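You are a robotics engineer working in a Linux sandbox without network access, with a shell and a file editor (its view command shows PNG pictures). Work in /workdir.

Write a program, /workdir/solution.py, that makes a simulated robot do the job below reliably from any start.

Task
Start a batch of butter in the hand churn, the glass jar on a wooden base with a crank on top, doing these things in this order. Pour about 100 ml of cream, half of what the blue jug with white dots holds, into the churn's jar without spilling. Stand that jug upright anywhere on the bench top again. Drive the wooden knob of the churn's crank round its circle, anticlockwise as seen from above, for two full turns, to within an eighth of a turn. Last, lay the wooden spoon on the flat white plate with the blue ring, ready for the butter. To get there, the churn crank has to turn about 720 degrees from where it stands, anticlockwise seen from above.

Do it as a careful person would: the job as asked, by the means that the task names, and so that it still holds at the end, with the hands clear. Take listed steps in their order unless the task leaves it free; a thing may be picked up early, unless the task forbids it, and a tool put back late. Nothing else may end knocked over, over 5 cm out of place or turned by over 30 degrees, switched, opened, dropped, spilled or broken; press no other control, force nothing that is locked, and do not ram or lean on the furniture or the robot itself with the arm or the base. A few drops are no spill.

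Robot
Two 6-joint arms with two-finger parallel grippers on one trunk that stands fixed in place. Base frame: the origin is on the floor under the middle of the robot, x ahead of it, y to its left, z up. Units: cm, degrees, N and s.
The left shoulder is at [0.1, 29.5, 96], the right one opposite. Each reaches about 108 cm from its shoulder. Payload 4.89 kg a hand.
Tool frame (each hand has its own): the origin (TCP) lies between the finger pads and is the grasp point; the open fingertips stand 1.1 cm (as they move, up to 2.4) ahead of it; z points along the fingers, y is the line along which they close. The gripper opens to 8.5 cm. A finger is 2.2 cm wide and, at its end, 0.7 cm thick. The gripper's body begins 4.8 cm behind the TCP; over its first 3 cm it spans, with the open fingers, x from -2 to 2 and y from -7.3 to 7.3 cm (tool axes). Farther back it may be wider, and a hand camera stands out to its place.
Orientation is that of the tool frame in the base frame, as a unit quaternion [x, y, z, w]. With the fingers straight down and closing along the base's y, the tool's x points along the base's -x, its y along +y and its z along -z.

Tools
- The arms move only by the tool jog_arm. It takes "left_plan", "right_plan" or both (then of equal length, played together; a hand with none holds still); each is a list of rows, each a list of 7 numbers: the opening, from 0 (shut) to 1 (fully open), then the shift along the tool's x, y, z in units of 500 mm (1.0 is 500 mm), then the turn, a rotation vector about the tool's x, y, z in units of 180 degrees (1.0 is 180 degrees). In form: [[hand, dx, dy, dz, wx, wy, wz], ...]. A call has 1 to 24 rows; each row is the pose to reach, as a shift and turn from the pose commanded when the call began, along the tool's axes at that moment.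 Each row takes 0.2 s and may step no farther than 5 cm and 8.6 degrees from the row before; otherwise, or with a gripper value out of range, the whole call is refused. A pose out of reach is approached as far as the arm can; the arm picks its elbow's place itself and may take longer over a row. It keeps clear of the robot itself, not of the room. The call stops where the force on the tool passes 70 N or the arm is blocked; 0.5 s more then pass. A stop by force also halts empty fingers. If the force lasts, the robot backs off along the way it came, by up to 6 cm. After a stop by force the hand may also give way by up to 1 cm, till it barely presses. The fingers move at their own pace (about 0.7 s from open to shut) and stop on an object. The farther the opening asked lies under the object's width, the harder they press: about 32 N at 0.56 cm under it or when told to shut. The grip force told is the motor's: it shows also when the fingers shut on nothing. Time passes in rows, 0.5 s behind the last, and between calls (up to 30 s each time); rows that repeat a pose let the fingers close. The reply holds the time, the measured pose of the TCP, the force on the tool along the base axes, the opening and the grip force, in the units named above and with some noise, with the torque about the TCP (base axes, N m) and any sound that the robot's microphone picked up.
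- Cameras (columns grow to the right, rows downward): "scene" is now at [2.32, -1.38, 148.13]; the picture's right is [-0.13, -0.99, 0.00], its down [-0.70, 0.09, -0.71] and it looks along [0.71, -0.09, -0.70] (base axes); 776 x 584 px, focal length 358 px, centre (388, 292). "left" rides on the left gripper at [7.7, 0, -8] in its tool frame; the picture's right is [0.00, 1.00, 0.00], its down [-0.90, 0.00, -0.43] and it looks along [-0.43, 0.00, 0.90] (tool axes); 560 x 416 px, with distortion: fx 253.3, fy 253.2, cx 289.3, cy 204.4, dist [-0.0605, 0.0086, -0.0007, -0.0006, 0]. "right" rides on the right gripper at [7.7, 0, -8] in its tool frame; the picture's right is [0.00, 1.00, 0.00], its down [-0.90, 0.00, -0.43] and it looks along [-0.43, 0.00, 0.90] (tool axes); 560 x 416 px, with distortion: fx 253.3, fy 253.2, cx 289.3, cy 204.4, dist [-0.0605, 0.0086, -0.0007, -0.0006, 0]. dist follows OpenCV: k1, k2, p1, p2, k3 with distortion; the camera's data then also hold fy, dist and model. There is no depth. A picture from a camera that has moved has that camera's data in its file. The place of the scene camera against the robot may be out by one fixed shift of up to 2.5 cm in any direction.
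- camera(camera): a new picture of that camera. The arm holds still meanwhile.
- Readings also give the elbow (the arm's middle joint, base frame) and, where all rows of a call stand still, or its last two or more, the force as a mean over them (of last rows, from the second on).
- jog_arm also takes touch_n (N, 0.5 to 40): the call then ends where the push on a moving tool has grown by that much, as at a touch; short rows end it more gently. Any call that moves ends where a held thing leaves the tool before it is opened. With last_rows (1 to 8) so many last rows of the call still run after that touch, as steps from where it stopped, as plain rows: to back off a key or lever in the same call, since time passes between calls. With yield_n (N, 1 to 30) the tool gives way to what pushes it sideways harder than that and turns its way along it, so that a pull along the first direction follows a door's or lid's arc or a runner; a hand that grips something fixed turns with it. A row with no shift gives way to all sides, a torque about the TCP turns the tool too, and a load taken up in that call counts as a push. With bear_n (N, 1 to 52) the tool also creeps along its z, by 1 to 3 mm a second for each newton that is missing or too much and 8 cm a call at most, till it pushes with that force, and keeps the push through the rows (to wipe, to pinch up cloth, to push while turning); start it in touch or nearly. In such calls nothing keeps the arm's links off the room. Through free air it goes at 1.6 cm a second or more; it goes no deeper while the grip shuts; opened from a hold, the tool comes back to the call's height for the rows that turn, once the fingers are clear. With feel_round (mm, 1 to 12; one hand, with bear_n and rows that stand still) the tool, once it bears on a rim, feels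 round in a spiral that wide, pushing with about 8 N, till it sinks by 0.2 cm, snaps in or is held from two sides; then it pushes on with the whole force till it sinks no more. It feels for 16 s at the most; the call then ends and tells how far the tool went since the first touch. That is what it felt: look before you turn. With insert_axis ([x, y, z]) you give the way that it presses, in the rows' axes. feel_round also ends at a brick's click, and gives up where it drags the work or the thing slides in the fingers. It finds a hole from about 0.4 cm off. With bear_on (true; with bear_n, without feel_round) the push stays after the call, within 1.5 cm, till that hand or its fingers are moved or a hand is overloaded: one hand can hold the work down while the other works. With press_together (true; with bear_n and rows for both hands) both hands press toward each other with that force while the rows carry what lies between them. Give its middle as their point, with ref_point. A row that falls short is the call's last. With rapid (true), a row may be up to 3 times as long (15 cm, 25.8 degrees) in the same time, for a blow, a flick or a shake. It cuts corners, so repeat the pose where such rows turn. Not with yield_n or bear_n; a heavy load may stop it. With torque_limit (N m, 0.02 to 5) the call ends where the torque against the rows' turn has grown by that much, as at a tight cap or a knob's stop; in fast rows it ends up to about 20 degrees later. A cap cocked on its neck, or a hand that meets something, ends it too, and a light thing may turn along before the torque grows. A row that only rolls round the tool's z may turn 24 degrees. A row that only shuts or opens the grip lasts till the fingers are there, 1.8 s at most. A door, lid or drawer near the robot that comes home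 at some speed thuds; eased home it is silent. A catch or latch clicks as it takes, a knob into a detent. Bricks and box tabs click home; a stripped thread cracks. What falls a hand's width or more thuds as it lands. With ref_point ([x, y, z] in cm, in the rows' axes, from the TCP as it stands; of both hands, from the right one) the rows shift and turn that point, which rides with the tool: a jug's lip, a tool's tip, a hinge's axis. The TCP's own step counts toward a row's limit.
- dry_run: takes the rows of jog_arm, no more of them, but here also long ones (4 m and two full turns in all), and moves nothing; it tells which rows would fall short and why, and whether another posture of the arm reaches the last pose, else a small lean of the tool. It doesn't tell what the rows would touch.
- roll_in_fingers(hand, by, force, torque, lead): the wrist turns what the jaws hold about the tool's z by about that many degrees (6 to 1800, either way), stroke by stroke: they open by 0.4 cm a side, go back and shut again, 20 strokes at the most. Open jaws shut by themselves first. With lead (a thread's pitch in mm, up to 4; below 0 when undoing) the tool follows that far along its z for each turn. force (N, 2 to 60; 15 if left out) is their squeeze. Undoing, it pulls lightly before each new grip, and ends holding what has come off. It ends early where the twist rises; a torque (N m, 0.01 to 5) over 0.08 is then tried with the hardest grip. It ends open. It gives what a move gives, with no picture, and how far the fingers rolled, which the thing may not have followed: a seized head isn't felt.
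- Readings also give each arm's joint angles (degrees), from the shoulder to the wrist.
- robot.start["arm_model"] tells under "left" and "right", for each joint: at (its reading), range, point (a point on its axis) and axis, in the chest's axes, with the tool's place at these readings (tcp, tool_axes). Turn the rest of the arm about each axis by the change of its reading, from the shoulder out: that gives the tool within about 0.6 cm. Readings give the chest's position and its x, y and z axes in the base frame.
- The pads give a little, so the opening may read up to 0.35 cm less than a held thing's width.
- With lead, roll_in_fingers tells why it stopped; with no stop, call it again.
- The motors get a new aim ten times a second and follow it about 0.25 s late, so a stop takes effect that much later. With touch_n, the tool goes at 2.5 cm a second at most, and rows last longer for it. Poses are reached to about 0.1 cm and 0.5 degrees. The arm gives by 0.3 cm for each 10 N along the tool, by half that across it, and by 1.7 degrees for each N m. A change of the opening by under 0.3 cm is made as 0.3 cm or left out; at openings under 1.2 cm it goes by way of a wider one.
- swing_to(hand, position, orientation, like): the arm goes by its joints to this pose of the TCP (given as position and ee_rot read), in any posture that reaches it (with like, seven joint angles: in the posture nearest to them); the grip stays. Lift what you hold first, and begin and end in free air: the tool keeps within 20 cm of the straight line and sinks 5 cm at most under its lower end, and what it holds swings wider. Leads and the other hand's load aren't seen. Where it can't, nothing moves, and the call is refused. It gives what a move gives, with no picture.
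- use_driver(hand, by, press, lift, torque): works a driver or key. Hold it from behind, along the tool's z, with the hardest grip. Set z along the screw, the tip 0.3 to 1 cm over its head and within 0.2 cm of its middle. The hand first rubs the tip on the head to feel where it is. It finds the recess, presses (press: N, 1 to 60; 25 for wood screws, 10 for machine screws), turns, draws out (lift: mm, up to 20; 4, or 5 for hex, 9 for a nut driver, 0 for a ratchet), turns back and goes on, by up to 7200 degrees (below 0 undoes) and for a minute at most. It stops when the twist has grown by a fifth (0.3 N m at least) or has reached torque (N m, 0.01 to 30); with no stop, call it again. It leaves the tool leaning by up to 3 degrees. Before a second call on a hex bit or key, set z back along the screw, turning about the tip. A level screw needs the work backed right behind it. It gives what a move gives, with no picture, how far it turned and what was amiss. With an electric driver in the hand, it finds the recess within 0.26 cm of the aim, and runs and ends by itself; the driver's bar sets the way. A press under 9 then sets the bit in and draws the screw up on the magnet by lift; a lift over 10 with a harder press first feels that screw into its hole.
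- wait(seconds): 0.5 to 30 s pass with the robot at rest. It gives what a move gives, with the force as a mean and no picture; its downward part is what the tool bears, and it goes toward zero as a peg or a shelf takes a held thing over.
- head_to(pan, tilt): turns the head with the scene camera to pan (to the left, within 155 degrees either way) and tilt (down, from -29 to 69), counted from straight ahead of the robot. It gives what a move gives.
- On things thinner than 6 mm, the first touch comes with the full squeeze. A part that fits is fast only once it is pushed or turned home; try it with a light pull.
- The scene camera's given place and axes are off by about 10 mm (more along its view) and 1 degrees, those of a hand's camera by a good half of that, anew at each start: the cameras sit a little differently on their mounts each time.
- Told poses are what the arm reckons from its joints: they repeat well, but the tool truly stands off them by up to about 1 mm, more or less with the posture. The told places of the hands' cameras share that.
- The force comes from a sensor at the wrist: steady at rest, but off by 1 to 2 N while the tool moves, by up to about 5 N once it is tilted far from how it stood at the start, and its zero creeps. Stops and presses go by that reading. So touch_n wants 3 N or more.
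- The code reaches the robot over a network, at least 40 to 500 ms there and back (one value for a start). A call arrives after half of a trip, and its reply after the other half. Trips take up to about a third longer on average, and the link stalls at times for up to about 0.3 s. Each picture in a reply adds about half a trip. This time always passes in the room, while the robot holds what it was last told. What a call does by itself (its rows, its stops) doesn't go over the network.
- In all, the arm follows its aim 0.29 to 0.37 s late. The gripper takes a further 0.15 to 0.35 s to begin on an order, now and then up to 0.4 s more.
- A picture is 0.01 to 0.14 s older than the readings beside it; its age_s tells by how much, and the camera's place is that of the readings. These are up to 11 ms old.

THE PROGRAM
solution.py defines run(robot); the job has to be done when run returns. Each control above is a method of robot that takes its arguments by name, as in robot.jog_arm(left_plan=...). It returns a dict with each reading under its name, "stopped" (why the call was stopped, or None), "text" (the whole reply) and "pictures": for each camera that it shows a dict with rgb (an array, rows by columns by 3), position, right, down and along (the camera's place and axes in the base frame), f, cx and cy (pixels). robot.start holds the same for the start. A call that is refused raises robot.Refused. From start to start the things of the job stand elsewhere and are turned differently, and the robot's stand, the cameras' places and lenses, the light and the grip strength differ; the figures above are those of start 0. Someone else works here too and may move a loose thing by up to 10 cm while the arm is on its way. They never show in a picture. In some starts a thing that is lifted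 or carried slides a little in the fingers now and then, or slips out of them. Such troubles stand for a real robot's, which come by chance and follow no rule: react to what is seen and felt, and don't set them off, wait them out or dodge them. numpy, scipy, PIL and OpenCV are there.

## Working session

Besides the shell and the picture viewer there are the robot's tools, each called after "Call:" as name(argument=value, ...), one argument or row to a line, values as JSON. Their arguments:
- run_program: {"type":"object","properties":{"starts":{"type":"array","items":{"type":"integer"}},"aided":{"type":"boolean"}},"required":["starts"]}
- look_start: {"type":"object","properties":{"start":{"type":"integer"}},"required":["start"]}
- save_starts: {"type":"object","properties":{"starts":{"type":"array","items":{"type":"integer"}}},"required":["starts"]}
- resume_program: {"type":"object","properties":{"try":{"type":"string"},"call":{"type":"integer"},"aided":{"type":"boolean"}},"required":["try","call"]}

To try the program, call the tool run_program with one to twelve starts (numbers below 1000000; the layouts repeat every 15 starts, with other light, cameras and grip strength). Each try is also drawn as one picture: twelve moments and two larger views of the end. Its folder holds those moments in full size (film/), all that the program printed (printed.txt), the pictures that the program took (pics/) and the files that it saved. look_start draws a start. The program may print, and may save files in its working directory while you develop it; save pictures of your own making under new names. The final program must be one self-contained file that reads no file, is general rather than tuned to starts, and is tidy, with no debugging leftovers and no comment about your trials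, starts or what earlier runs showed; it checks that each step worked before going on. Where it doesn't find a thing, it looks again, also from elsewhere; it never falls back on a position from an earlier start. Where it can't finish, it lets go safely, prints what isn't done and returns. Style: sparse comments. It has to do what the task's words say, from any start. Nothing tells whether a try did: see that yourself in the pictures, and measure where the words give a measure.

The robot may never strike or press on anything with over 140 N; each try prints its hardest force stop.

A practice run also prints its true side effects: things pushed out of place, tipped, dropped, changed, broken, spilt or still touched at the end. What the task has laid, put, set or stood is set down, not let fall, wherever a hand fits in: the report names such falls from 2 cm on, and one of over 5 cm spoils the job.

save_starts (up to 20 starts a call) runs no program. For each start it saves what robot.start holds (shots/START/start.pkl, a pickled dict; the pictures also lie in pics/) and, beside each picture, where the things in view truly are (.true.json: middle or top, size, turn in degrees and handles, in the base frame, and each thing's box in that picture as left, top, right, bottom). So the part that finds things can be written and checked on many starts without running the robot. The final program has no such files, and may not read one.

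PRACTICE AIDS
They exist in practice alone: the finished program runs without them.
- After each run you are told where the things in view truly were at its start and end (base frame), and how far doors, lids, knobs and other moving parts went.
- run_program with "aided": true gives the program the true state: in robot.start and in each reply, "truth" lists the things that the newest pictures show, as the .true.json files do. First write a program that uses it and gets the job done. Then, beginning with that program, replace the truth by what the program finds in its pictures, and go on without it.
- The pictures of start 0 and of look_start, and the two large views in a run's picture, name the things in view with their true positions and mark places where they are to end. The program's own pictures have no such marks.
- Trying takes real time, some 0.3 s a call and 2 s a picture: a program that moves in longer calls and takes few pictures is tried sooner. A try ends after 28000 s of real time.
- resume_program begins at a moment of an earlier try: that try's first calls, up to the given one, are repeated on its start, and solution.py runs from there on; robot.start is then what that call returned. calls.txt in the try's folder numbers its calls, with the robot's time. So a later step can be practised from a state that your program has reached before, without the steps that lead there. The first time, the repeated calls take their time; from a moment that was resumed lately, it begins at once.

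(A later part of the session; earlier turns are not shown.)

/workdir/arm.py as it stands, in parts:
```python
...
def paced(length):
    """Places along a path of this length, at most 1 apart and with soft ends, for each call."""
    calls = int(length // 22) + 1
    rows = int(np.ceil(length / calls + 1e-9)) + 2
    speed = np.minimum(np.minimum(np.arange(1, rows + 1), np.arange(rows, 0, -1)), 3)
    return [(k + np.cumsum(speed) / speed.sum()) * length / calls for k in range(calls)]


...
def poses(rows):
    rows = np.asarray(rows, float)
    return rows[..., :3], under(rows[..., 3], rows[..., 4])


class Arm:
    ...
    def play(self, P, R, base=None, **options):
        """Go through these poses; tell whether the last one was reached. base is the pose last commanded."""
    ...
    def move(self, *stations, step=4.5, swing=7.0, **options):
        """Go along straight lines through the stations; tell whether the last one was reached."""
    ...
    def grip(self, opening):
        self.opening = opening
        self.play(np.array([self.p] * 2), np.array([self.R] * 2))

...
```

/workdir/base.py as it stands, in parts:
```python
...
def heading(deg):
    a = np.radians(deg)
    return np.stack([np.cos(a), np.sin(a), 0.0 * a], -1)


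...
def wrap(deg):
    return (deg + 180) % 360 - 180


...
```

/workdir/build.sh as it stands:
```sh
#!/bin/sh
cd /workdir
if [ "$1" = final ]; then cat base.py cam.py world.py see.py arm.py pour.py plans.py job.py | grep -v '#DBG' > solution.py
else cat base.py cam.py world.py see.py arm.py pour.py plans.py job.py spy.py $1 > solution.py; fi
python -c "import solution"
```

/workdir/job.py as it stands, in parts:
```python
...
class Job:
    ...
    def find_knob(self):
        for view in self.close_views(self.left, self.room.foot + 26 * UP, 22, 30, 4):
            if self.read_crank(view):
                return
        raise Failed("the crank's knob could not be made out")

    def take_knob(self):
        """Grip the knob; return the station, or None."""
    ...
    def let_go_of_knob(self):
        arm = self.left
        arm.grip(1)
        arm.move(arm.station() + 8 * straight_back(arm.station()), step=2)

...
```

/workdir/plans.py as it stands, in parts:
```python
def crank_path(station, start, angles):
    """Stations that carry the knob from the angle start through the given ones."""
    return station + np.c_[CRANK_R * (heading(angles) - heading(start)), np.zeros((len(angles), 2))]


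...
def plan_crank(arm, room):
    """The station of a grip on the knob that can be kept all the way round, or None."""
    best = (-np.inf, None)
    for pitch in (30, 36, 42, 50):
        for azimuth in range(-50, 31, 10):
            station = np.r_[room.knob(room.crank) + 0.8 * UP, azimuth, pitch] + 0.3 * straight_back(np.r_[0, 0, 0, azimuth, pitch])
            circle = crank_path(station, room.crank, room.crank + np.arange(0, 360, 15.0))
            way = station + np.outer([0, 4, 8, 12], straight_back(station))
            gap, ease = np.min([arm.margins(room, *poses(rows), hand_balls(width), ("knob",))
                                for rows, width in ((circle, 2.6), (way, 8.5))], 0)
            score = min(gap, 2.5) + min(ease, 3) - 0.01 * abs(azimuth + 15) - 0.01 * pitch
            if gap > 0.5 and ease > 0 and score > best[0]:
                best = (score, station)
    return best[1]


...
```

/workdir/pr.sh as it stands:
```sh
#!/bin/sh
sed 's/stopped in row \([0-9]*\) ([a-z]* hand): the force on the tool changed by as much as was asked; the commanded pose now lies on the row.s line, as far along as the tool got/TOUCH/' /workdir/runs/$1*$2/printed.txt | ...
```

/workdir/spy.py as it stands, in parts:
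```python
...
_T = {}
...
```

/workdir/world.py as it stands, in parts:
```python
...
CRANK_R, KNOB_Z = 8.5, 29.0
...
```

View /workdir/runs/014_start5/film.png

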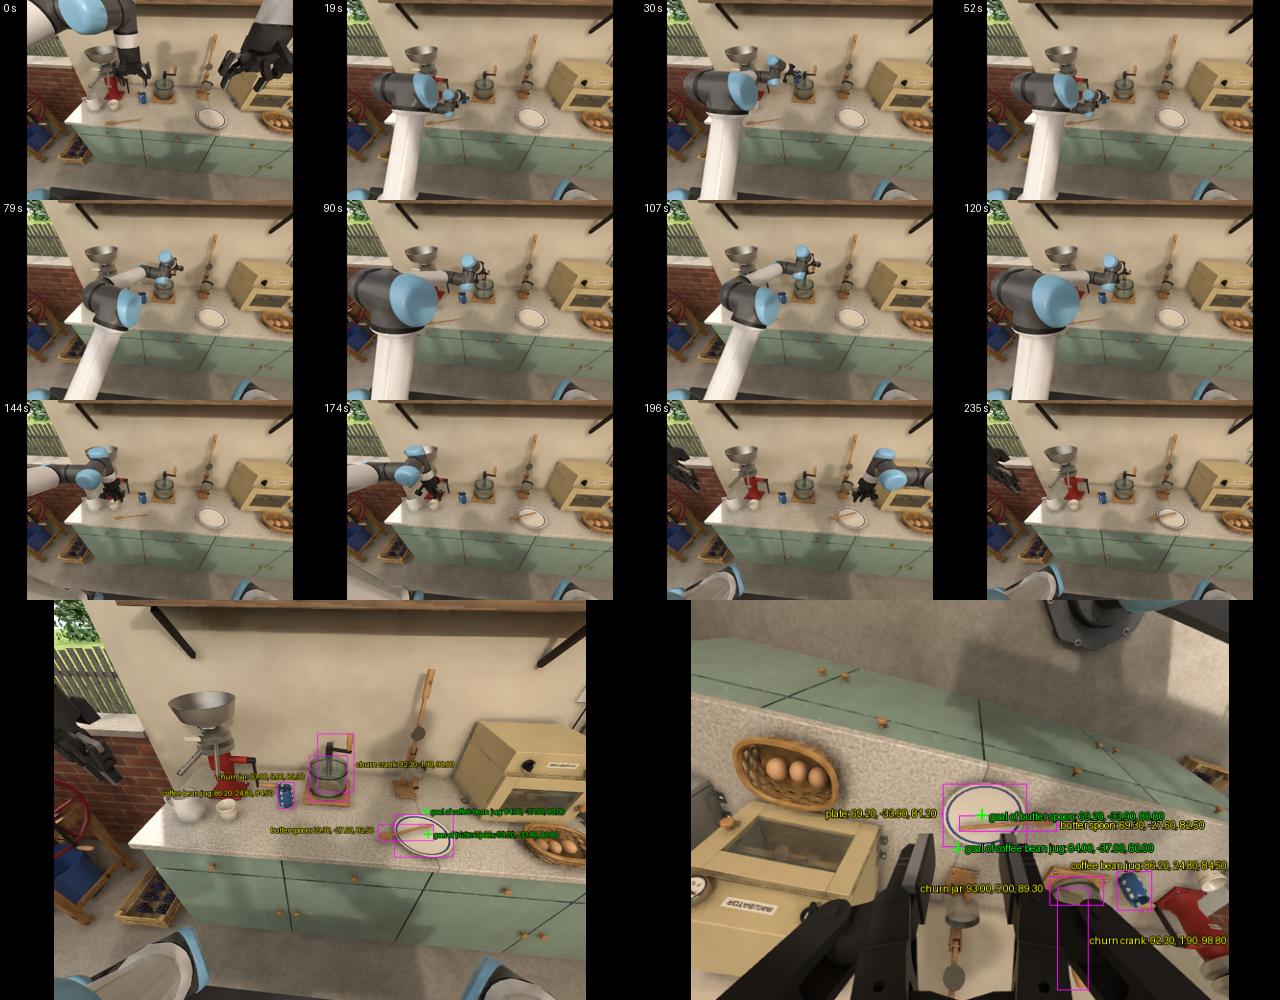

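```bash
cd /workdir && ./pr.sh 014 _start5 | grep -E 'leg|knob|crank'; grep 'passed its limit' runs/014_start5/printed.txt; sed -n 28,62p runs/014_start5/calls.txt; for s in 2 3 4; do ./pr.sh 014 _start$s | grep -E 'leg'; done; ls runs/014_start5/pics | grep png | tr '\n' ' '
```

```text
  crank -91.76725572467635 0.975 TRUE now 0.0
  crank -91.1773788420281 0.95 TRUE now 0.0
  crank -90.8114895174122 0.925 TRUE now 0.0
  knob 2.64 [-2.56 -0.05  0.81] [-0.02 -0.    0.  ]
  leg 86 2.64 [-0.9 -8.1  1.1] [-0.09 -0.53 -0.09] [0. 0. 0.] TRUE now 85.7
  leg 178 2.64 [2.7 3.9 0.6] [ 0.26  0.23 -0.13] [-0.    0.    0.02] TRUE now 169.5
  leg 268 2.64 [-7.2  5.1  0.8] [-0.08  0.2  -0.07] [0.   0.06 0.01] TRUE now 267.4
  leg 357 2.6 [-8.1 -4.6  0.4] [-0.26 -0.32 -0.09] [-0.11  0.01  0.01] TRUE now 349.0
  leg 400 2.75 [ 2.  -8.2  0.6] [-1.74 -7.84 -0.22] [-0.   -0.08  0.01] TRUE now 391.7
  crank -61.15627859351023 0.95 TRUE now 389.5
crank turned by 390 degrees
  crank -60.73027141028442 0.975 TRUE now 389.5
  knob 2.64 [-3.02 -1.79  0.58] [-0.05 -0.04  0.02]
  leg 81 2.64 [-2.  -7.1  0.8] [ 0.02 -0.15 -0.04] [0. 0. 0.] TRUE now 470.5
  leg 163 2.64 [1.4 9.3 0.2] [ 0.24  0.67 -0.05] [-0.06 -0.02  0.01] TRUE now 544.7
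  leg 244 2.64 [-2.3  4.2  1.2] [ 0.08  0.33 -0.  ] [-0.03  0.13  0.  ] TRUE now 633.4
  leg 327 2.64 [-7.4 -9.3  1.1] [-0.17 -0.38 -0.  ] [-0.03 -0.    0.02] TRUE now 707.6
  crank -104.3799279867191 0.95 TRUE now 707.3
crank turned by 707 degrees
  SHORT left 95.3 stopped in row 9 (left hand): the force on the tool passed its limit at 73 N (the readings are from after the stop); the commanded pose is now the measured one [ 99.74  -3.1  109.8 ] [101.48   4.74 110.02] 0.9114495652236184 [ 2.  -8.2  0.6]
28 50.5 s camera
29 52.1 s jog_arm
30 54.5 s jog_arm
31 67.1 s wait
32 69.5 s jog_arm
33 69.6 s camera
34 72.1 s jog_arm
35 72.2 s camera
36 74.3 s jog_arm
37 74.3 s camera
38 76.2 s jog_arm
39 78.6 s jog_arm
40 80.6 s jog_arm
41 83.7 s jog_arm
42 86.7 s jog_arm
43 89.8 s jog_arm
44 92.8 s jog_arm
45 95.3 s jog_arm
46 98.7 s jog_arm
47 100.7 s jog_arm
48 102.8 s jog_arm
49 102.8 s camera
50 104.8 s jog_arm
51 104.8 s camera
52 106.7 s jog_arm
53 109.1 s jog_arm
54 111.1 s jog_arm
55 114.2 s jog_arm
56 117.2 s jog_arm
57 120.3 s jog_arm
58 123.3 s jog_arm
59 125.8 s jog_arm
60 127.8 s jog_arm
61 129.7 s jog_arm
62 129.8 s camera
  leg 88 2.64 [ 0.9 -5.3  1.7] [-0.01 -0.26 -0.13] [0. 0. 0.] TRUE now 88.9
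  leg 178 2.64 [5.2 6.4 1.7] [ 0.18  0.38 -0.2 ] [ 0.01 -0.    0.03] TRUE now 172.4
  leg 268 2.64 [0.3 4.  1.5] [ 0.03  0.15 -0.11] [0.   0.1  0.03] TRUE now 269.9
  leg 359 2.6 [-5.3 -5.8  1.6] [-0.21 -0.35 -0.08] [ 0.   -0.    0.02] TRUE now 351.7
  leg 448 2.64 [ 1.1 -5.   1.5] [-0.03 -0.22 -0.2 ] [ 0.   -0.09  0.02] TRUE now 449.1
  leg 538 2.64 [5.5 6.4 1.8] [ 0.16  0.34 -0.17] [ 0.02 -0.    0.02] TRUE now 532.9
  leg 628 2.64 [-0.6  4.3  2. ] [-0.01  0.15 -0.08] [0.   0.1  0.03] TRUE now 629.8
  leg 719 2.6 [-5.  -6.7  1.5] [-0.18 -0.36 -0.07] [-0.01  0.    0.03] TRUE now 711.5
  leg 88 2.62 [ 1.6 -3.6 -0.9] [ 0.06 -0.26 -0.04] [0. 0. 0.] TRUE now 87.5
  leg 179 2.7 [ 4.7  0.9 -1.5] [ 0.23  0.02 -0.1 ] [ 0.03 -0.   -0.01] TRUE now 171.5
  leg 269 2.62 [-1.3  4.4 -0.9] [-0.01  0.18 -0.05] [ 0.    0.02 -0.02] TRUE now 267.8
  leg 360 2.62 [-3.5 -1.2 -1.2] [-0.1  -0.12 -0.05] [-0.02  0.   -0.01] TRUE now 350.9
  leg 449 2.62 [ 3.1 -4.1 -1.5] [ 0.14 -0.24 -0.12] [-0.   -0.02 -0.02] TRUE now 448.5
  leg 539 2.7 [ 4.3 -0.5 -1.1] [ 0.21  0.05 -0.11] [ 0.05 -0.   -0.02] TRUE now 532.4
  leg 629 2.62 [ 0.   4.3 -1.2] [ 0.04  0.26 -0.01] [-0.   -0.01 -0.02] TRUE now 627.9
  leg 721 2.62 [-3.5 -2.  -1.2] [-0.1  -0.13 -0.06] [-0.    0.   -0.02] TRUE now 711.9
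  leg 89 2.65 [-0.4 -4.1  0.5] [ 0.01 -0.19 -0.07] [0. 0. 0.] TRUE now 90.1
  leg 179 2.67 [1.2 2.4 0.5] [ 0.1   0.15 -0.06] [-0.01 -0.    0.01] TRUE now 175.5
  leg 268 2.65 [-2.9  4.5  0.7] [-0.03  0.2   0.05] [-0.    0.04  0.01] TRUE now 270.3
  leg 359 2.65 [-4.7 -2.4  0.4] [-0.07 -0.09  0.04] [-0.04  0.    0.01] TRUE now 356.0
  leg 448 2.65 [-1.3 -4.3  0.7] [ 0.06 -0.23 -0.09] [ 0.   -0.03  0.01] TRUE now 449.8
  leg 539 2.65 [1.5 2.6 0.7] [ 0.11  0.18 -0.06] [-0.02 -0.    0.01] TRUE now 535.9
  leg 628 2.65 [-3.6  4.3  0.8] [-0.    0.2   0.03] [-0.    0.04  0.01] TRUE now 630.3
  leg 718 2.65 [-5.  -2.   0.5] [-0.11 -0.07  0.01] [-0.05  0.    0.01] TRUE now 715.2
000_left.png 000_right.png 000_scene.png 004_left.png 006_left.png 009_left.png 011_left.png 015_left.png 019_left.png 022_left.png 024_left.png 027_left.png 029_left.png 032_left.png 035_left.png 042_left.png 045_left.png 047_left.png 064_left.png 066_left.png 081_left.png 083_left.png 086_left.png 088_left.png 092_left.png 094_left.png 096_left.png 108_left.png 111_left.png 113_left.png 115_left.png 119_right.png 121_right.png 125_right.png 127_right.png 130_right.png 133_right.png 136_right.png 138_right.png 142_right.png 144_right.png 
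```

```bash
cd /workdir && cat > ex5.py <<'E'


def PICK(job, steps):
    arm = job.left
    def test():
        room = job.room
        for opening, e, touch in ((0, 0, 30), (2.5, 0, 30), (2.5, 0.2, 30), (0, 0.25, 30), (2.65, 0.1, 30)):
            job.find_knob()
            station = job.take_knob()
            if opening:
                arm.grip(0.45); arm.grip(opening / 8.5)
            start = room.crank; t0 = _T['churn crank']['now']; f0 = arm.force
            print('VARIANT', opening, e, station, arm.width, job.robot.wait(seconds=0.5)['left_gripper_force'])
            base, hub = (arm.p, arm.R), station[:3] - CRANK_R * heading(start)
            for k in range(12):
                s = paced(30 / 6)[0]; ang = start + (k + s / s[-1]) * 30
                rows = crank_path(station, start, ang); rows[:, :3] += e * heading(ang)
                P, R = poses(rows)
                ok = arm.play(P, R, base, touch_n=touch); base = P[-1], R[-1]
                a = ang[-1]; f = arm.force - f0
                print(f"   rel {wrap(a - station[3]):5.0f} lag {a - start - (_T['churn crank']['now'] - t0):5.1f} radial {f @ heading(a):5.1f} tang {f @ heading(a + 90):5.1f} z {f[2]:5.1f} w {arm.width} t {job.robot.now}")
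                if not ok: break
            room.crank = a
            job.let_go_of_knob()
    return steps[:1] + [('test', test)]
E
sed -i 's/+ 0.3 \* straight_back(np.r_/+ 0.5 * straight_back(np.r_/' plans.py; ./build.sh ex5.py
```

```text
(no output)
```

Call:
resume_program(
  try="014_start5",
  call=33,
  aided=true,
)

```text
start 5: the program ran to its end; ended at 300 s after 113 calls; force stops 0; side effects: none; picture: runs/015_start5/film.png
truly, at the start (base frame, cm): coffee bean jug middle [86.2, 24.9, 84.5], turned 36.0 degrees; churn jar middle [93.0, 5.0, 89.3], turned -90.0 degrees; dairy bench top [84.0, -37.0, 80.0], turned -90.0 degrees; churn crank middle [93.0, 1.9, 98.8], turned to 0.0 degrees (shut 0.0, open 360.0); butter spoon middle [59.3, 33.8, 80.4], turned 106.0 degrees; plate middle [69.2, -33.9, 81.2], turned -119.0 degrees
truly, at the end (base frame, cm): coffee bean jug middle [86.2, 24.8, 84.5], turned 36.0 degrees; churn jar middle [93.0, 5.0, 89.3], turned -90.0 degrees; dairy bench top [84.0, -37.0, 80.0], turned -90.0 degrees; churn crank middle [92.6, 1.9, 98.8], turned to 1432.6 degrees (shut 0.0, open 360.0); butter spoon middle [59.3, 33.8, 80.4], turned 106.0 degrees; plate middle [69.2, -33.9, 81.2], turned -119.0 degrees
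truly, parts that move: churn crank turns from 0 (shut) to 360 (open) degrees: 0 at the start, 0 to 1432.6 on the way, 1432.6 at the end; separator crank turns from 0 (shut) to 360 (open) degrees: 0 at the start, 0 to 0 on the way, 0 at the end; separator cock turns from 0 (shut) to 90 (open) degrees: 0 at the start, 0 to 0 on the way, 0 at the end; first dairy drawer slides from 0 (shut) to 374 (open) mm: -0 at the start, -0 to -0 on the way, -0 at the end; second dairy drawer slides from 0 (shut) to 374 (open) mm: -0 at the start, -0 to -0 on the way, -0 at the end; cheese press lever turns from 0 (shut) to 108 (open) degrees: -0 at the start, -0 to -0 on the way, -0 at the end
 t 181.9
   rel  -151 lag  -0.5 radial   0.0 tang  -4.4 z  -0.7 w 2.64 t 184.6
   rel  -121 lag  -0.9 radial  -2.4 tang  -3.3 z  -0.1 w 2.64 t 187.2
   rel   -91 lag   0.4 radial  -6.3 tang  -2.6 z  -0.3 w 2.64 t 189.9
   rel   -61 lag   3.9 radial  -0.8 tang  -2.4 z   0.7 w 2.64 t 192.6
  crank -86.01243439616015 0.925 TRUE now 724.6
  crank -85.44346142056715 0.9 TRUE now 724.6
  knob 2.64 [-2.84 -0.39  0.78] [ 0.02  0.   -0.04]
VARIANT 0 0.25 [ 93.53  -3.51 110.09 -20.    36.  ] 2.64 41.1
   rel   -35 lag   4.8 radial   1.9 tang  -6.7 z   0.5 w 2.64 t 210.5
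   rel    -5 lag   3.3 radial   4.6 tang  -6.9 z  -0.4 w 2.6 t 213.2
   rel    25 lag   1.1 radial   0.2 tang  -6.6 z   0.1 w 2.64 t 215.9
   rel    55 lag   2.5 radial  -3.0 tang  -7.6 z   0.1 w 2.64 t 218.6
   rel    85 lag   4.1 radial  -4.2 tang  -5.9 z   0.4 w 2.64 t 221.3
   rel   115 lag   7.3 radial   0.6 tang  -6.1 z  -0.4 w 2.68 t 223.9
  SHORT left 226.6 None [ 87.91  13.02 110.05] [ 87.89  12.17 110.09] 1.697135370053663 [-6.8 19.2  0.8]
   rel   145 lag   8.6 radial  18.4 tang  -7.9 z   0.0 w 2.64 t 226.6
   rel   175 lag   2.1 radial   8.1 tang  -5.0 z   0.5 w 2.64 t 229.3
   rel  -155 lag   0.3 radial  -1.1 tang  -4.3 z   0.1 w 2.64 t 231.9
   rel  -125 lag   1.2 radial  -4.3 tang  -5.3 z  -0.4 w 2.64 t 234.6
   rel   -95 lag   3.2 radial  -7.4 tang  -4.6 z   0.7 w 2.6 t 237.3
   rel   -65 lag   7.6 radial   0.1 tang  -6.0 z   0.1 w 2.64 t 240.0
  crank -94.19474591888003 0.95 TRUE now 1076.8
  crank -93.0315240879765 0.9 TRUE now 1076.8
  knob 2.64 [-3.02 -1.78  0.68] [-0.01 -0.    0.01]
VARIANT 2.65 0.1 [ 92.4   -3.53 110.09 -20.    36.  ] 2.68 0.0
   rel   -43 lag   1.2 radial   1.4 tang  -1.1 z  -0.3 w 2.68 t 261.5
   rel   -13 lag   0.0 radial   0.6 tang  -0.9 z  -0.2 w 2.68 t 264.2
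   rel    17 lag  -0.6 radial   0.0 tang  -0.4 z  -0.1 w 2.68 t 266.8
   rel    47 lag  -0.6 radial  -0.3 tang  -0.7 z   0.3 w 2.68 t 269.5
   rel    77 lag  -1.2 radial  -1.5 tang  -0.9 z   0.6 w 2.68 t 272.1
   rel   107 lag  -0.4 radial  -3.6 tang  -0.9 z  -0.2 w 2.73 t 274.8
   rel   137 lag   1.6 radial   2.5 tang  -1.2 z   0.1 w 2.68 t 277.4
   rel   167 lag   0.5 radial   0.2 tang  -0.9 z  -0.2 w 2.68 t 280.1
   rel  -163 lag   0.2 radial   0.6 tang  -1.3 z   0.6 w 2.68 t 282.7
   rel  -133 lag  -0.2 radial  -0.6 tang  -1.3 z   0.2 w 2.68 t 285.4
   rel  -103 lag  -0.9 radial  -1.7 tang  -1.2 z   0.7 w 2.68 t 288.0
   rel   -73 lag   4.2 radial   0.5 tang  -0.2 z   0.4 w 2.68 t 290.7
time 294.4
```

```bash
cd /workdir && ./pr.sh 015 | grep -E 'VARIANT|rel|SHORT' | head -42
```

```text
VARIANT 0 0 [ 92.87  -3.54 110.09 -20.    36.  ] 2.64 40.9
  SHORT left 89.0 None [ 96.94  -2.95 110.08] [ 97.12  -2.39 110.09] 0.670850235700514 [ -3.5 -13.3   2. ]
   rel   -40 lag   5.4 radial  10.1 tang  -7.2 z   0.6 w 2.6 t 89.0
   rel   -10 lag   1.9 radial   5.8 tang  -5.4 z   1.4 w 2.64 t 91.6
   rel    20 lag   2.0 radial   1.8 tang  -6.8 z  -0.5 w 2.64 t 94.3
   rel    50 lag   3.1 radial  -1.5 tang  -6.1 z  -0.7 w 2.64 t 96.9
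   rel    80 lag   5.4 radial  -2.1 tang  -5.1 z  -0.8 w 2.68 t 99.5
   rel   110 lag   9.2 radial   5.6 tang  -6.3 z  -0.6 w 2.64 t 102.2
  SHORT left 104.8 None [ 88.59  13.56 110.01] [ 88.58  12.31 110.09] 2.5436131485971747 [-6.4 25.6  1.1]
   rel   140 lag  11.9 radial  25.0 tang  -9.9 z  -0.3 w 2.68 t 104.8
  SHORT left 109.5 None [ 82.48  14.55 114.79] [ 82.41  15.47 114.75] 2.485705620333731 [-2.2 -1.2  0.7]
VARIANT 2.5 0 [ 90.27  13.01 110.05 -10.    30.  ] 2.64 19.8
   rel   147 lag   2.0 radial   6.7 tang  -3.7 z  -0.1 w 2.64 t 127.3
   rel   177 lag   1.3 radial   0.5 tang  -4.1 z   0.1 w 2.64 t 130.0
   rel  -153 lag   0.7 radial  -1.0 tang  -3.9 z  -0.4 w 2.64 t 132.7
   rel  -123 lag   0.8 radial  -3.5 tang  -0.5 z  -0.0 w 2.64 t 136.2
   rel   -93 lag   4.7 radial  -2.3 tang  -2.7 z  -0.4 w 2.64 t 138.8
  SHORT left 141.7 stopped in row 8 (left hand): the held thing left the tool; the commanded pose is now the measured one [ 95.13  -3.63 109.96] [ 95.33  -3.22 110.05] 0.344811439936094 [-2.4 -1.4  0.5]
   rel   -63 lag   9.3 radial   0.4 tang   0.9 z  -0.9 w 2.64 t 141.7
VARIANT 2.5 0.2 [ 94.13  -3.44 110.09 -20.    36.  ] 2.64 19.4
   rel   -31 lag   3.3 radial   6.3 tang  -3.7 z   2.2 w 2.64 t 162.7
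   rel    -1 lag   0.3 radial   0.8 tang  -0.6 z   0.6 w 2.64 t 166.0
   rel    29 lag   0.9 radial  -0.2 tang  -3.2 z   0.0 w 2.6 t 168.6
   rel    59 lag  -0.4 radial  -2.2 tang  -2.9 z   0.4 w 2.64 t 171.3
   rel    89 lag   1.8 radial  -4.6 tang  -3.9 z  -0.3 w 2.64 t 173.9
   rel   119 lag   5.1 radial   3.4 tang  -2.2 z   0.1 w 2.64 t 176.6
  SHORT left 179.3 None [ 87.34  12.26 110.01] [ 87.42  11.75 110.09] 0.8840889368351854 [-6.7  9.6  1. ]
   rel   149 lag   4.4 radial  11.1 tang  -3.5 z  -0.1 w 2.68 t 179.3
   rel   179 lag   0.7 radial   2.0 tang  -4.5 z  -0.7 w 2.64 t 181.9
   rel  -151 lag  -0.5 radial   0.0 tang  -4.4 z  -0.7 w 2.64 t 184.6
   rel  -121 lag  -0.9 radial  -2.4 tang  -3.3 z  -0.1 w 2.64 t 187.2
   rel   -91 lag   0.4 radial  -6.3 tang  -2.6 z  -0.3 w 2.64 t 189.9
   rel   -61 lag   3.9 radial  -0.8 tang  -2.4 z   0.7 w 2.64 t 192.6
VARIANT 0 0.25 [ 93.53  -3.51 110.09 -20.    36.  ] 2.64 41.1
   rel   -35 lag   4.8 radial   1.9 tang  -6.7 z   0.5 w 2.64 t 210.5
   rel    -5 lag   3.3 radial   4.6 tang  -6.9 z  -0.4 w 2.6 t 213.2
   rel    25 lag   1.1 radial   0.2 tang  -6.6 z   0.1 w 2.64 t 215.9
   rel    55 lag   2.5 radial  -3.0 tang  -7.6 z   0.1 w 2.64 t 218.6
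   rel    85 lag   4.1 radial  -4.2 tang  -5.9 z   0.4 w 2.64 t 221.3
   rel   115 lag   7.3 radial   0.6 tang  -6.1 z  -0.4 w 2.68 t 223.9
  SHORT left 226.6 None [ 87.91  13.02 110.05] [ 87.89  12.17 110.09] 1.697135370053663 [-6.8 19.2  0.8]
   rel   145 lag   8.6 radial  18.4 tang  -7.9 z   0.0 w 2.64 t 226.6
```

```bash
cd /workdir && cat > ex5.py <<'E'


def PICK(job, steps):
    arm = job.left
    def test():
        room = job.room
        for opening, e, dm in ((2.45, -0.15, 0.9), (0, -0.15, 0.9), (2.45, 0, 0.6), (2.66, 0.35, -0.9)):
            job.find_knob()
            station = job.take_knob()
            start = room.crank
            def path(ang):
                rows = crank_path(station, start, ang); off = np.radians(wrap(ang - station[3]))
                rows[:, :3] += np.outer(np.sign(dm) * np.clip(1.3 * (np.pi / 2 - abs(off)), -abs(dm), abs(dm)), heading(station[3])) + np.outer(e * np.sin(off), heading(station[3] + 90))
                return rows
            arm.grip(0.45); arm.move(path(np.array([start]))[0]); f0 = arm.force; arm.grip(opening / 8.5)
            t0 = _T['churn crank']['now']
            print('VARIANT', opening, e, dm, station, arm.width, job.robot.wait(seconds=0.5)['left_gripper_force'])
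            base = (arm.p, arm.R)
            for k in range(12):
                s = paced(30 / 6)[0]; ang = start + (k + s / s[-1]) * 30
                P, R = poses(path(ang))
                ok = arm.play(P, R, base, touch_n=30); base = P[-1], R[-1]
                a = ang[-1]; f = arm.force - f0
                print(f"   rel {wrap(a - station[3]):5.0f} lag {a - start - (_T['churn crank']['now'] - t0):5.1f} radial {f @ heading(a):5.1f} tang {f @ heading(a + 90):5.1f} z {f[2]:5.1f} w {arm.width} t {job.robot.now}")
                if not ok: break
            room.crank = a
            job.let_go_of_knob()
    return steps[:1] + [('test', test)]
E
./build.sh ex5.py
```

```text
(no output)
```

Call:
resume_program(
  try="014_start5",
  call=33,
  aided=true,
)

```text
start 5: the program ran to its end; ended at 292 s after 108 calls; force stops 0; side effects: none; picture: runs/016_start5/film.png
truly, at the start (base frame, cm): coffee bean jug middle [86.2, 24.9, 84.5], turned 36.0 degrees; churn jar middle [93.0, 5.0, 89.3], turned -90.0 degrees; dairy bench top [84.0, -37.0, 80.0], turned -90.0 degrees; churn crank middle [93.0, 1.9, 98.8], turned to 0.0 degrees (shut 0.0, open 360.0); butter spoon middle [59.3, 33.8, 80.4], turned 106.0 degrees; plate middle [69.2, -33.9, 81.2], turned -119.0 degrees
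truly, at the end (base frame, cm): coffee bean jug middle [86.2, 24.8, 84.5], turned 36.0 degrees; churn jar middle [93.0, 5.0, 89.3], turned -90.0 degrees; dairy bench top [84.0, -37.0, 80.0], turned -90.0 degrees; churn crank middle [92.8, 1.9, 98.8], turned to 1436.4 degrees (shut 0.0, open 360.0); butter spoon middle [59.3, 33.8, 80.4], turned 106.0 degrees; plate middle [69.2, -33.9, 81.2], turned -119.0 degrees
truly, parts that move: churn crank turns from 0 (shut) to 360 (open) degrees: 0 at the start, 0 to 1436.6 on the way, 1436.4 at the end; separator crank turns from 0 (shut) to 360 (open) degrees: 0 at the start, 0 to 0 on the way, 0 at the end; first dairy drawer slides from 0 (shut) to 374 (open) mm: -0 at the start, -0 to -0 on the way, -0 at the end; cheese press lever turns from 0 (shut) to 108 (open) degrees: -0 at the start, -0 to -0 on the way, -0 at the end; second dairy drawer slides from 0 (shut) to 374 (open) mm: -0 at the start, -0 to -0 on the way, -0 at the end
HORT left 169.1 None [ 83.61   5.77 110.05] [ 83.49   5.28 110.09] 1.381182806766621 [-3.8  4.8  0.7]
   rel  -160 lag   3.0 radial   0.8 tang  -5.4 z  -0.2 w 2.68 t 169.1
   rel  -130 lag   4.1 radial  -2.6 tang  -5.1 z   0.4 w 2.64 t 171.7
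   rel  -100 lag   3.6 radial   1.8 tang  -4.5 z  -0.2 w 2.64 t 174.7
   rel   -70 lag   3.6 radial   5.8 tang  -6.1 z   0.2 w 2.64 t 177.5
  crank -94.69480415558877 0.95 TRUE now 715.9
  crank -93.81863664100796 0.925 TRUE now 715.9
  knob 2.64 [-2.53  0.35  0.97] [-0.    0.03  0.06]
VARIANT 2.45 0 0.6 [ 92.25  -3.56 110.09 -20.    36.  ] 2.64 19.9
   rel   -44 lag   3.2 radial   3.6 tang  -1.9 z  -0.2 w 2.6 t 199.8
   rel   -14 lag   2.0 radial   3.7 tang  -3.0 z  -0.9 w 2.64 t 202.4
   rel    16 lag   1.8 radial   2.7 tang  -3.8 z  -0.5 w 2.64 t 205.1
   rel    46 lag   1.5 radial  -0.3 tang  -3.4 z  -1.0 w 2.6 t 207.7
   rel    76 lag   2.5 radial   0.8 tang  -3.7 z  -0.2 w 2.64 t 210.5
   rel   106 lag   2.2 radial   3.3 tang  -4.7 z  -0.2 w 2.64 t 213.3
   rel   136 lag   2.3 radial   9.1 tang  -3.3 z  -0.3 w 2.64 t 216.1
   rel   166 lag  -0.3 radial   1.0 tang  -3.8 z  -0.1 w 2.64 t 218.7
   rel  -164 lag  -0.1 radial  -1.2 tang  -4.0 z   0.2 w 2.68 t 221.3
   rel  -134 lag   0.1 radial  -3.1 tang  -3.5 z  -1.0 w 2.64 t 224.0
   rel  -104 lag   0.3 radial  -4.0 tang  -2.4 z  -0.7 w 2.64 t 226.7
   rel   -74 lag   0.3 radial  -4.0 tang  -2.9 z  -0.4 w 2.64 t 229.6
  crank -94.83617713700453 0.95 TRUE now 1075.6
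  crank -93.20989487561278 0.9 TRUE now 1075.6
  knob 2.64 [-2.79 -1.29  1.02] [-0.02 -0.   -0.01]
VARIANT 2.66 0.35 -0.9 [ 92.34  -3.57 110.09 -20.    36.  ] 2.73 2.6
   rel   -43 lag   6.0 radial   3.3 tang  -2.1 z  -0.6 w 2.68 t 252.1
   rel   -13 lag   1.9 radial   0.8 tang  -1.2 z  -0.6 w 2.68 t 254.8
   rel    17 lag   0.5 radial   0.1 tang  -1.1 z  -0.2 w 2.68 t 257.5
   rel    47 lag  -0.1 radial  -1.3 tang  -1.1 z  -1.0 w 2.68 t 260.2
   rel    77 lag   0.6 radial  -3.1 tang  -0.9 z   0.0 w 2.73 t 262.7
   rel   107 lag   6.5 radial   2.7 tang  -0.7 z   0.2 w 2.73 t 265.1
   rel   137 lag  -0.9 radial   1.0 tang  -0.5 z  -0.7 w 2.68 t 268.2
   rel   167 lag  -2.1 radial   0.7 tang   0.1 z   0.0 w 2.68 t 270.9
   rel  -163 lag  -3.4 radial   0.7 tang  -0.7 z   0.1 w 2.68 t 273.6
   rel  -133 lag  -6.0 radial  -0.9 tang  -0.4 z   0.1 w 2.73 t 276.4
   rel  -103 lag  -6.2 radial  -8.5 tang  -2.2 z   0.5 w 2.79 t 278.9
   rel   -73 lag  -1.1 radial -12.4 tang  -2.3 z  -0.9 w 2.84 t 281.4
time 286.1
```

```bash
cd /workdir && ./pr.sh 016 | grep -E 'VARIANT|rel|SHORT' | head -60
```

```text
VARIANT 2.45 -0.15 0.9 [ 92.97  -3.58 110.09 -20.    36.  ] 2.64 19.2
   rel   -39 lag   1.6 radial   7.4 tang  -4.7 z   2.2 w 2.6 t 93.7
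   rel    -9 lag   0.0 radial   2.7 tang  -3.3 z   0.3 w 2.6 t 96.3
   rel    21 lag  -0.1 radial   0.0 tang  -3.0 z   0.2 w 2.64 t 99.0
   rel    51 lag   1.2 radial  -1.4 tang  -4.1 z   0.2 w 2.64 t 101.6
   rel    81 lag   1.1 radial   0.3 tang  -2.0 z  -0.6 w 2.64 t 104.5
   rel   111 lag   0.6 radial   1.8 tang  -2.3 z   0.3 w 2.68 t 108.0
   rel   141 lag   1.9 radial   4.6 tang  -4.3 z   0.4 w 2.64 t 110.7
   rel   171 lag   0.7 radial   2.0 tang  -1.9 z   0.4 w 2.64 t 113.3
   rel  -159 lag   1.1 radial   0.0 tang  -3.6 z   0.4 w 2.68 t 115.9
   rel  -129 lag   2.8 radial  -1.0 tang  -4.0 z  -0.3 w 2.64 t 118.5
   rel   -99 lag   1.7 radial   3.8 tang  -2.6 z   0.4 w 2.64 t 121.4
   rel   -69 lag   1.3 radial   5.2 tang  -3.7 z   0.0 w 2.64 t 125.0
VARIANT 0 -0.15 0.9 [ 92.81  -3.58 110.09 -20.    36.  ] 2.64 40.8
   rel   -40 lag   2.1 radial   7.0 tang  -6.7 z   0.6 w 2.6 t 147.5
   rel   -10 lag   1.7 radial  21.3 tang  -7.0 z   4.3 w 2.55 t 150.1
   rel    20 lag   0.9 radial   2.9 tang  -6.9 z   0.0 w 2.64 t 152.7
   rel    50 lag   2.3 radial  -1.0 tang  -6.7 z  -0.1 w 2.6 t 155.3
   rel    80 lag   1.8 radial   0.9 tang  -5.3 z   0.2 w 2.64 t 158.2
   rel   110 lag   2.2 radial   0.4 tang  -6.8 z   0.9 w 2.68 t 161.1
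  SHORT left 163.8 None [ 87.84  13.03 110.07] [ 87.69  12.5  110.09] 1.37464392761563 [0.6 5.1 0.6]
   rel   140 lag   3.3 radial   3.1 tang  -6.0 z  -0.3 w 2.64 t 163.8
   rel   170 lag   1.8 radial   3.0 tang  -4.4 z  -0.2 w 2.68 t 166.5
  SHORT left 169.1 None [ 83.61   5.77 110.05] [ 83.49   5.28 110.09] 1.381182806766621 [-3.8  4.8  0.7]
   rel  -160 lag   3.0 radial   0.8 tang  -5.4 z  -0.2 w 2.68 t 169.1
   rel  -130 lag   4.1 radial  -2.6 tang  -5.1 z   0.4 w 2.64 t 171.7
   rel  -100 lag   3.6 radial   1.8 tang  -4.5 z  -0.2 w 2.64 t 174.7
   rel   -70 lag   3.6 radial   5.8 tang  -6.1 z   0.2 w 2.64 t 177.5
VARIANT 2.45 0 0.6 [ 92.25  -3.56 110.09 -20.    36.  ] 2.64 19.9
   rel   -44 lag   3.2 radial   3.6 tang  -1.9 z  -0.2 w 2.6 t 199.8
   rel   -14 lag   2.0 radial   3.7 tang  -3.0 z  -0.9 w 2.64 t 202.4
   rel    16 lag   1.8 radial   2.7 tang  -3.8 z  -0.5 w 2.64 t 205.1
   rel    46 lag   1.5 radial  -0.3 tang  -3.4 z  -1.0 w 2.6 t 207.7
   rel    76 lag   2.5 radial   0.8 tang  -3.7 z  -0.2 w 2.64 t 210.5
   rel   106 lag   2.2 radial   3.3 tang  -4.7 z  -0.2 w 2.64 t 213.3
   rel   136 lag   2.3 radial   9.1 tang  -3.3 z  -0.3 w 2.64 t 216.1
   rel   166 lag  -0.3 radial   1.0 tang  -3.8 z  -0.1 w 2.64 t 218.7
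   rel  -164 lag  -0.1 radial  -1.2 tang  -4.0 z   0.2 w 2.68 t 221.3
   rel  -134 lag   0.1 radial  -3.1 tang  -3.5 z  -1.0 w 2.64 t 224.0
   rel  -104 lag   0.3 radial  -4.0 tang  -2.4 z  -0.7 w 2.64 t 226.7
   rel   -74 lag   0.3 radial  -4.0 tang  -2.9 z  -0.4 w 2.64 t 229.6
VARIANT 2.66 0.35 -0.9 [ 92.34  -3.57 110.09 -20.    36.  ] 2.73 2.6
   rel   -43 lag   6.0 radial   3.3 tang  -2.1 z  -0.6 w 2.68 t 252.1
   rel   -13 lag   1.9 radial   0.8 tang  -1.2 z  -0.6 w 2.68 t 254.8
   rel    17 lag   0.5 radial   0.1 tang  -1.1 z  -0.2 w 2.68 t 257.5
   rel    47 lag  -0.1 radial  -1.3 tang  -1.1 z  -1.0 w 2.68 t 260.2
   rel    77 lag   0.6 radial  -3.1 tang  -0.9 z   0.0 w 2.73 t 262.7
   rel   107 lag   6.5 radial   2.7 tang  -0.7 z   0.2 w 2.73 t 265.1
   rel   137 lag  -0.9 radial   1.0 tang  -0.5 z  -0.7 w 2.68 t 268.2
   rel   167 lag  -2.1 radial   0.7 tang   0.1 z   0.0 w 2.68 t 270.9
   rel  -163 lag  -3.4 radial   0.7 tang  -0.7 z   0.1 w 2.68 t 273.6
   rel  -133 lag  -6.0 radial  -0.9 tang  -0.4 z   0.1 w 2.73 t 276.4
   rel  -103 lag  -6.2 radial  -8.5 tang  -2.2 z   0.5 w 2.79 t 278.9
   rel   -73 lag  -1.1 radial -12.4 tang  -2.3 z  -0.9 w 2.84 t 281.4
```

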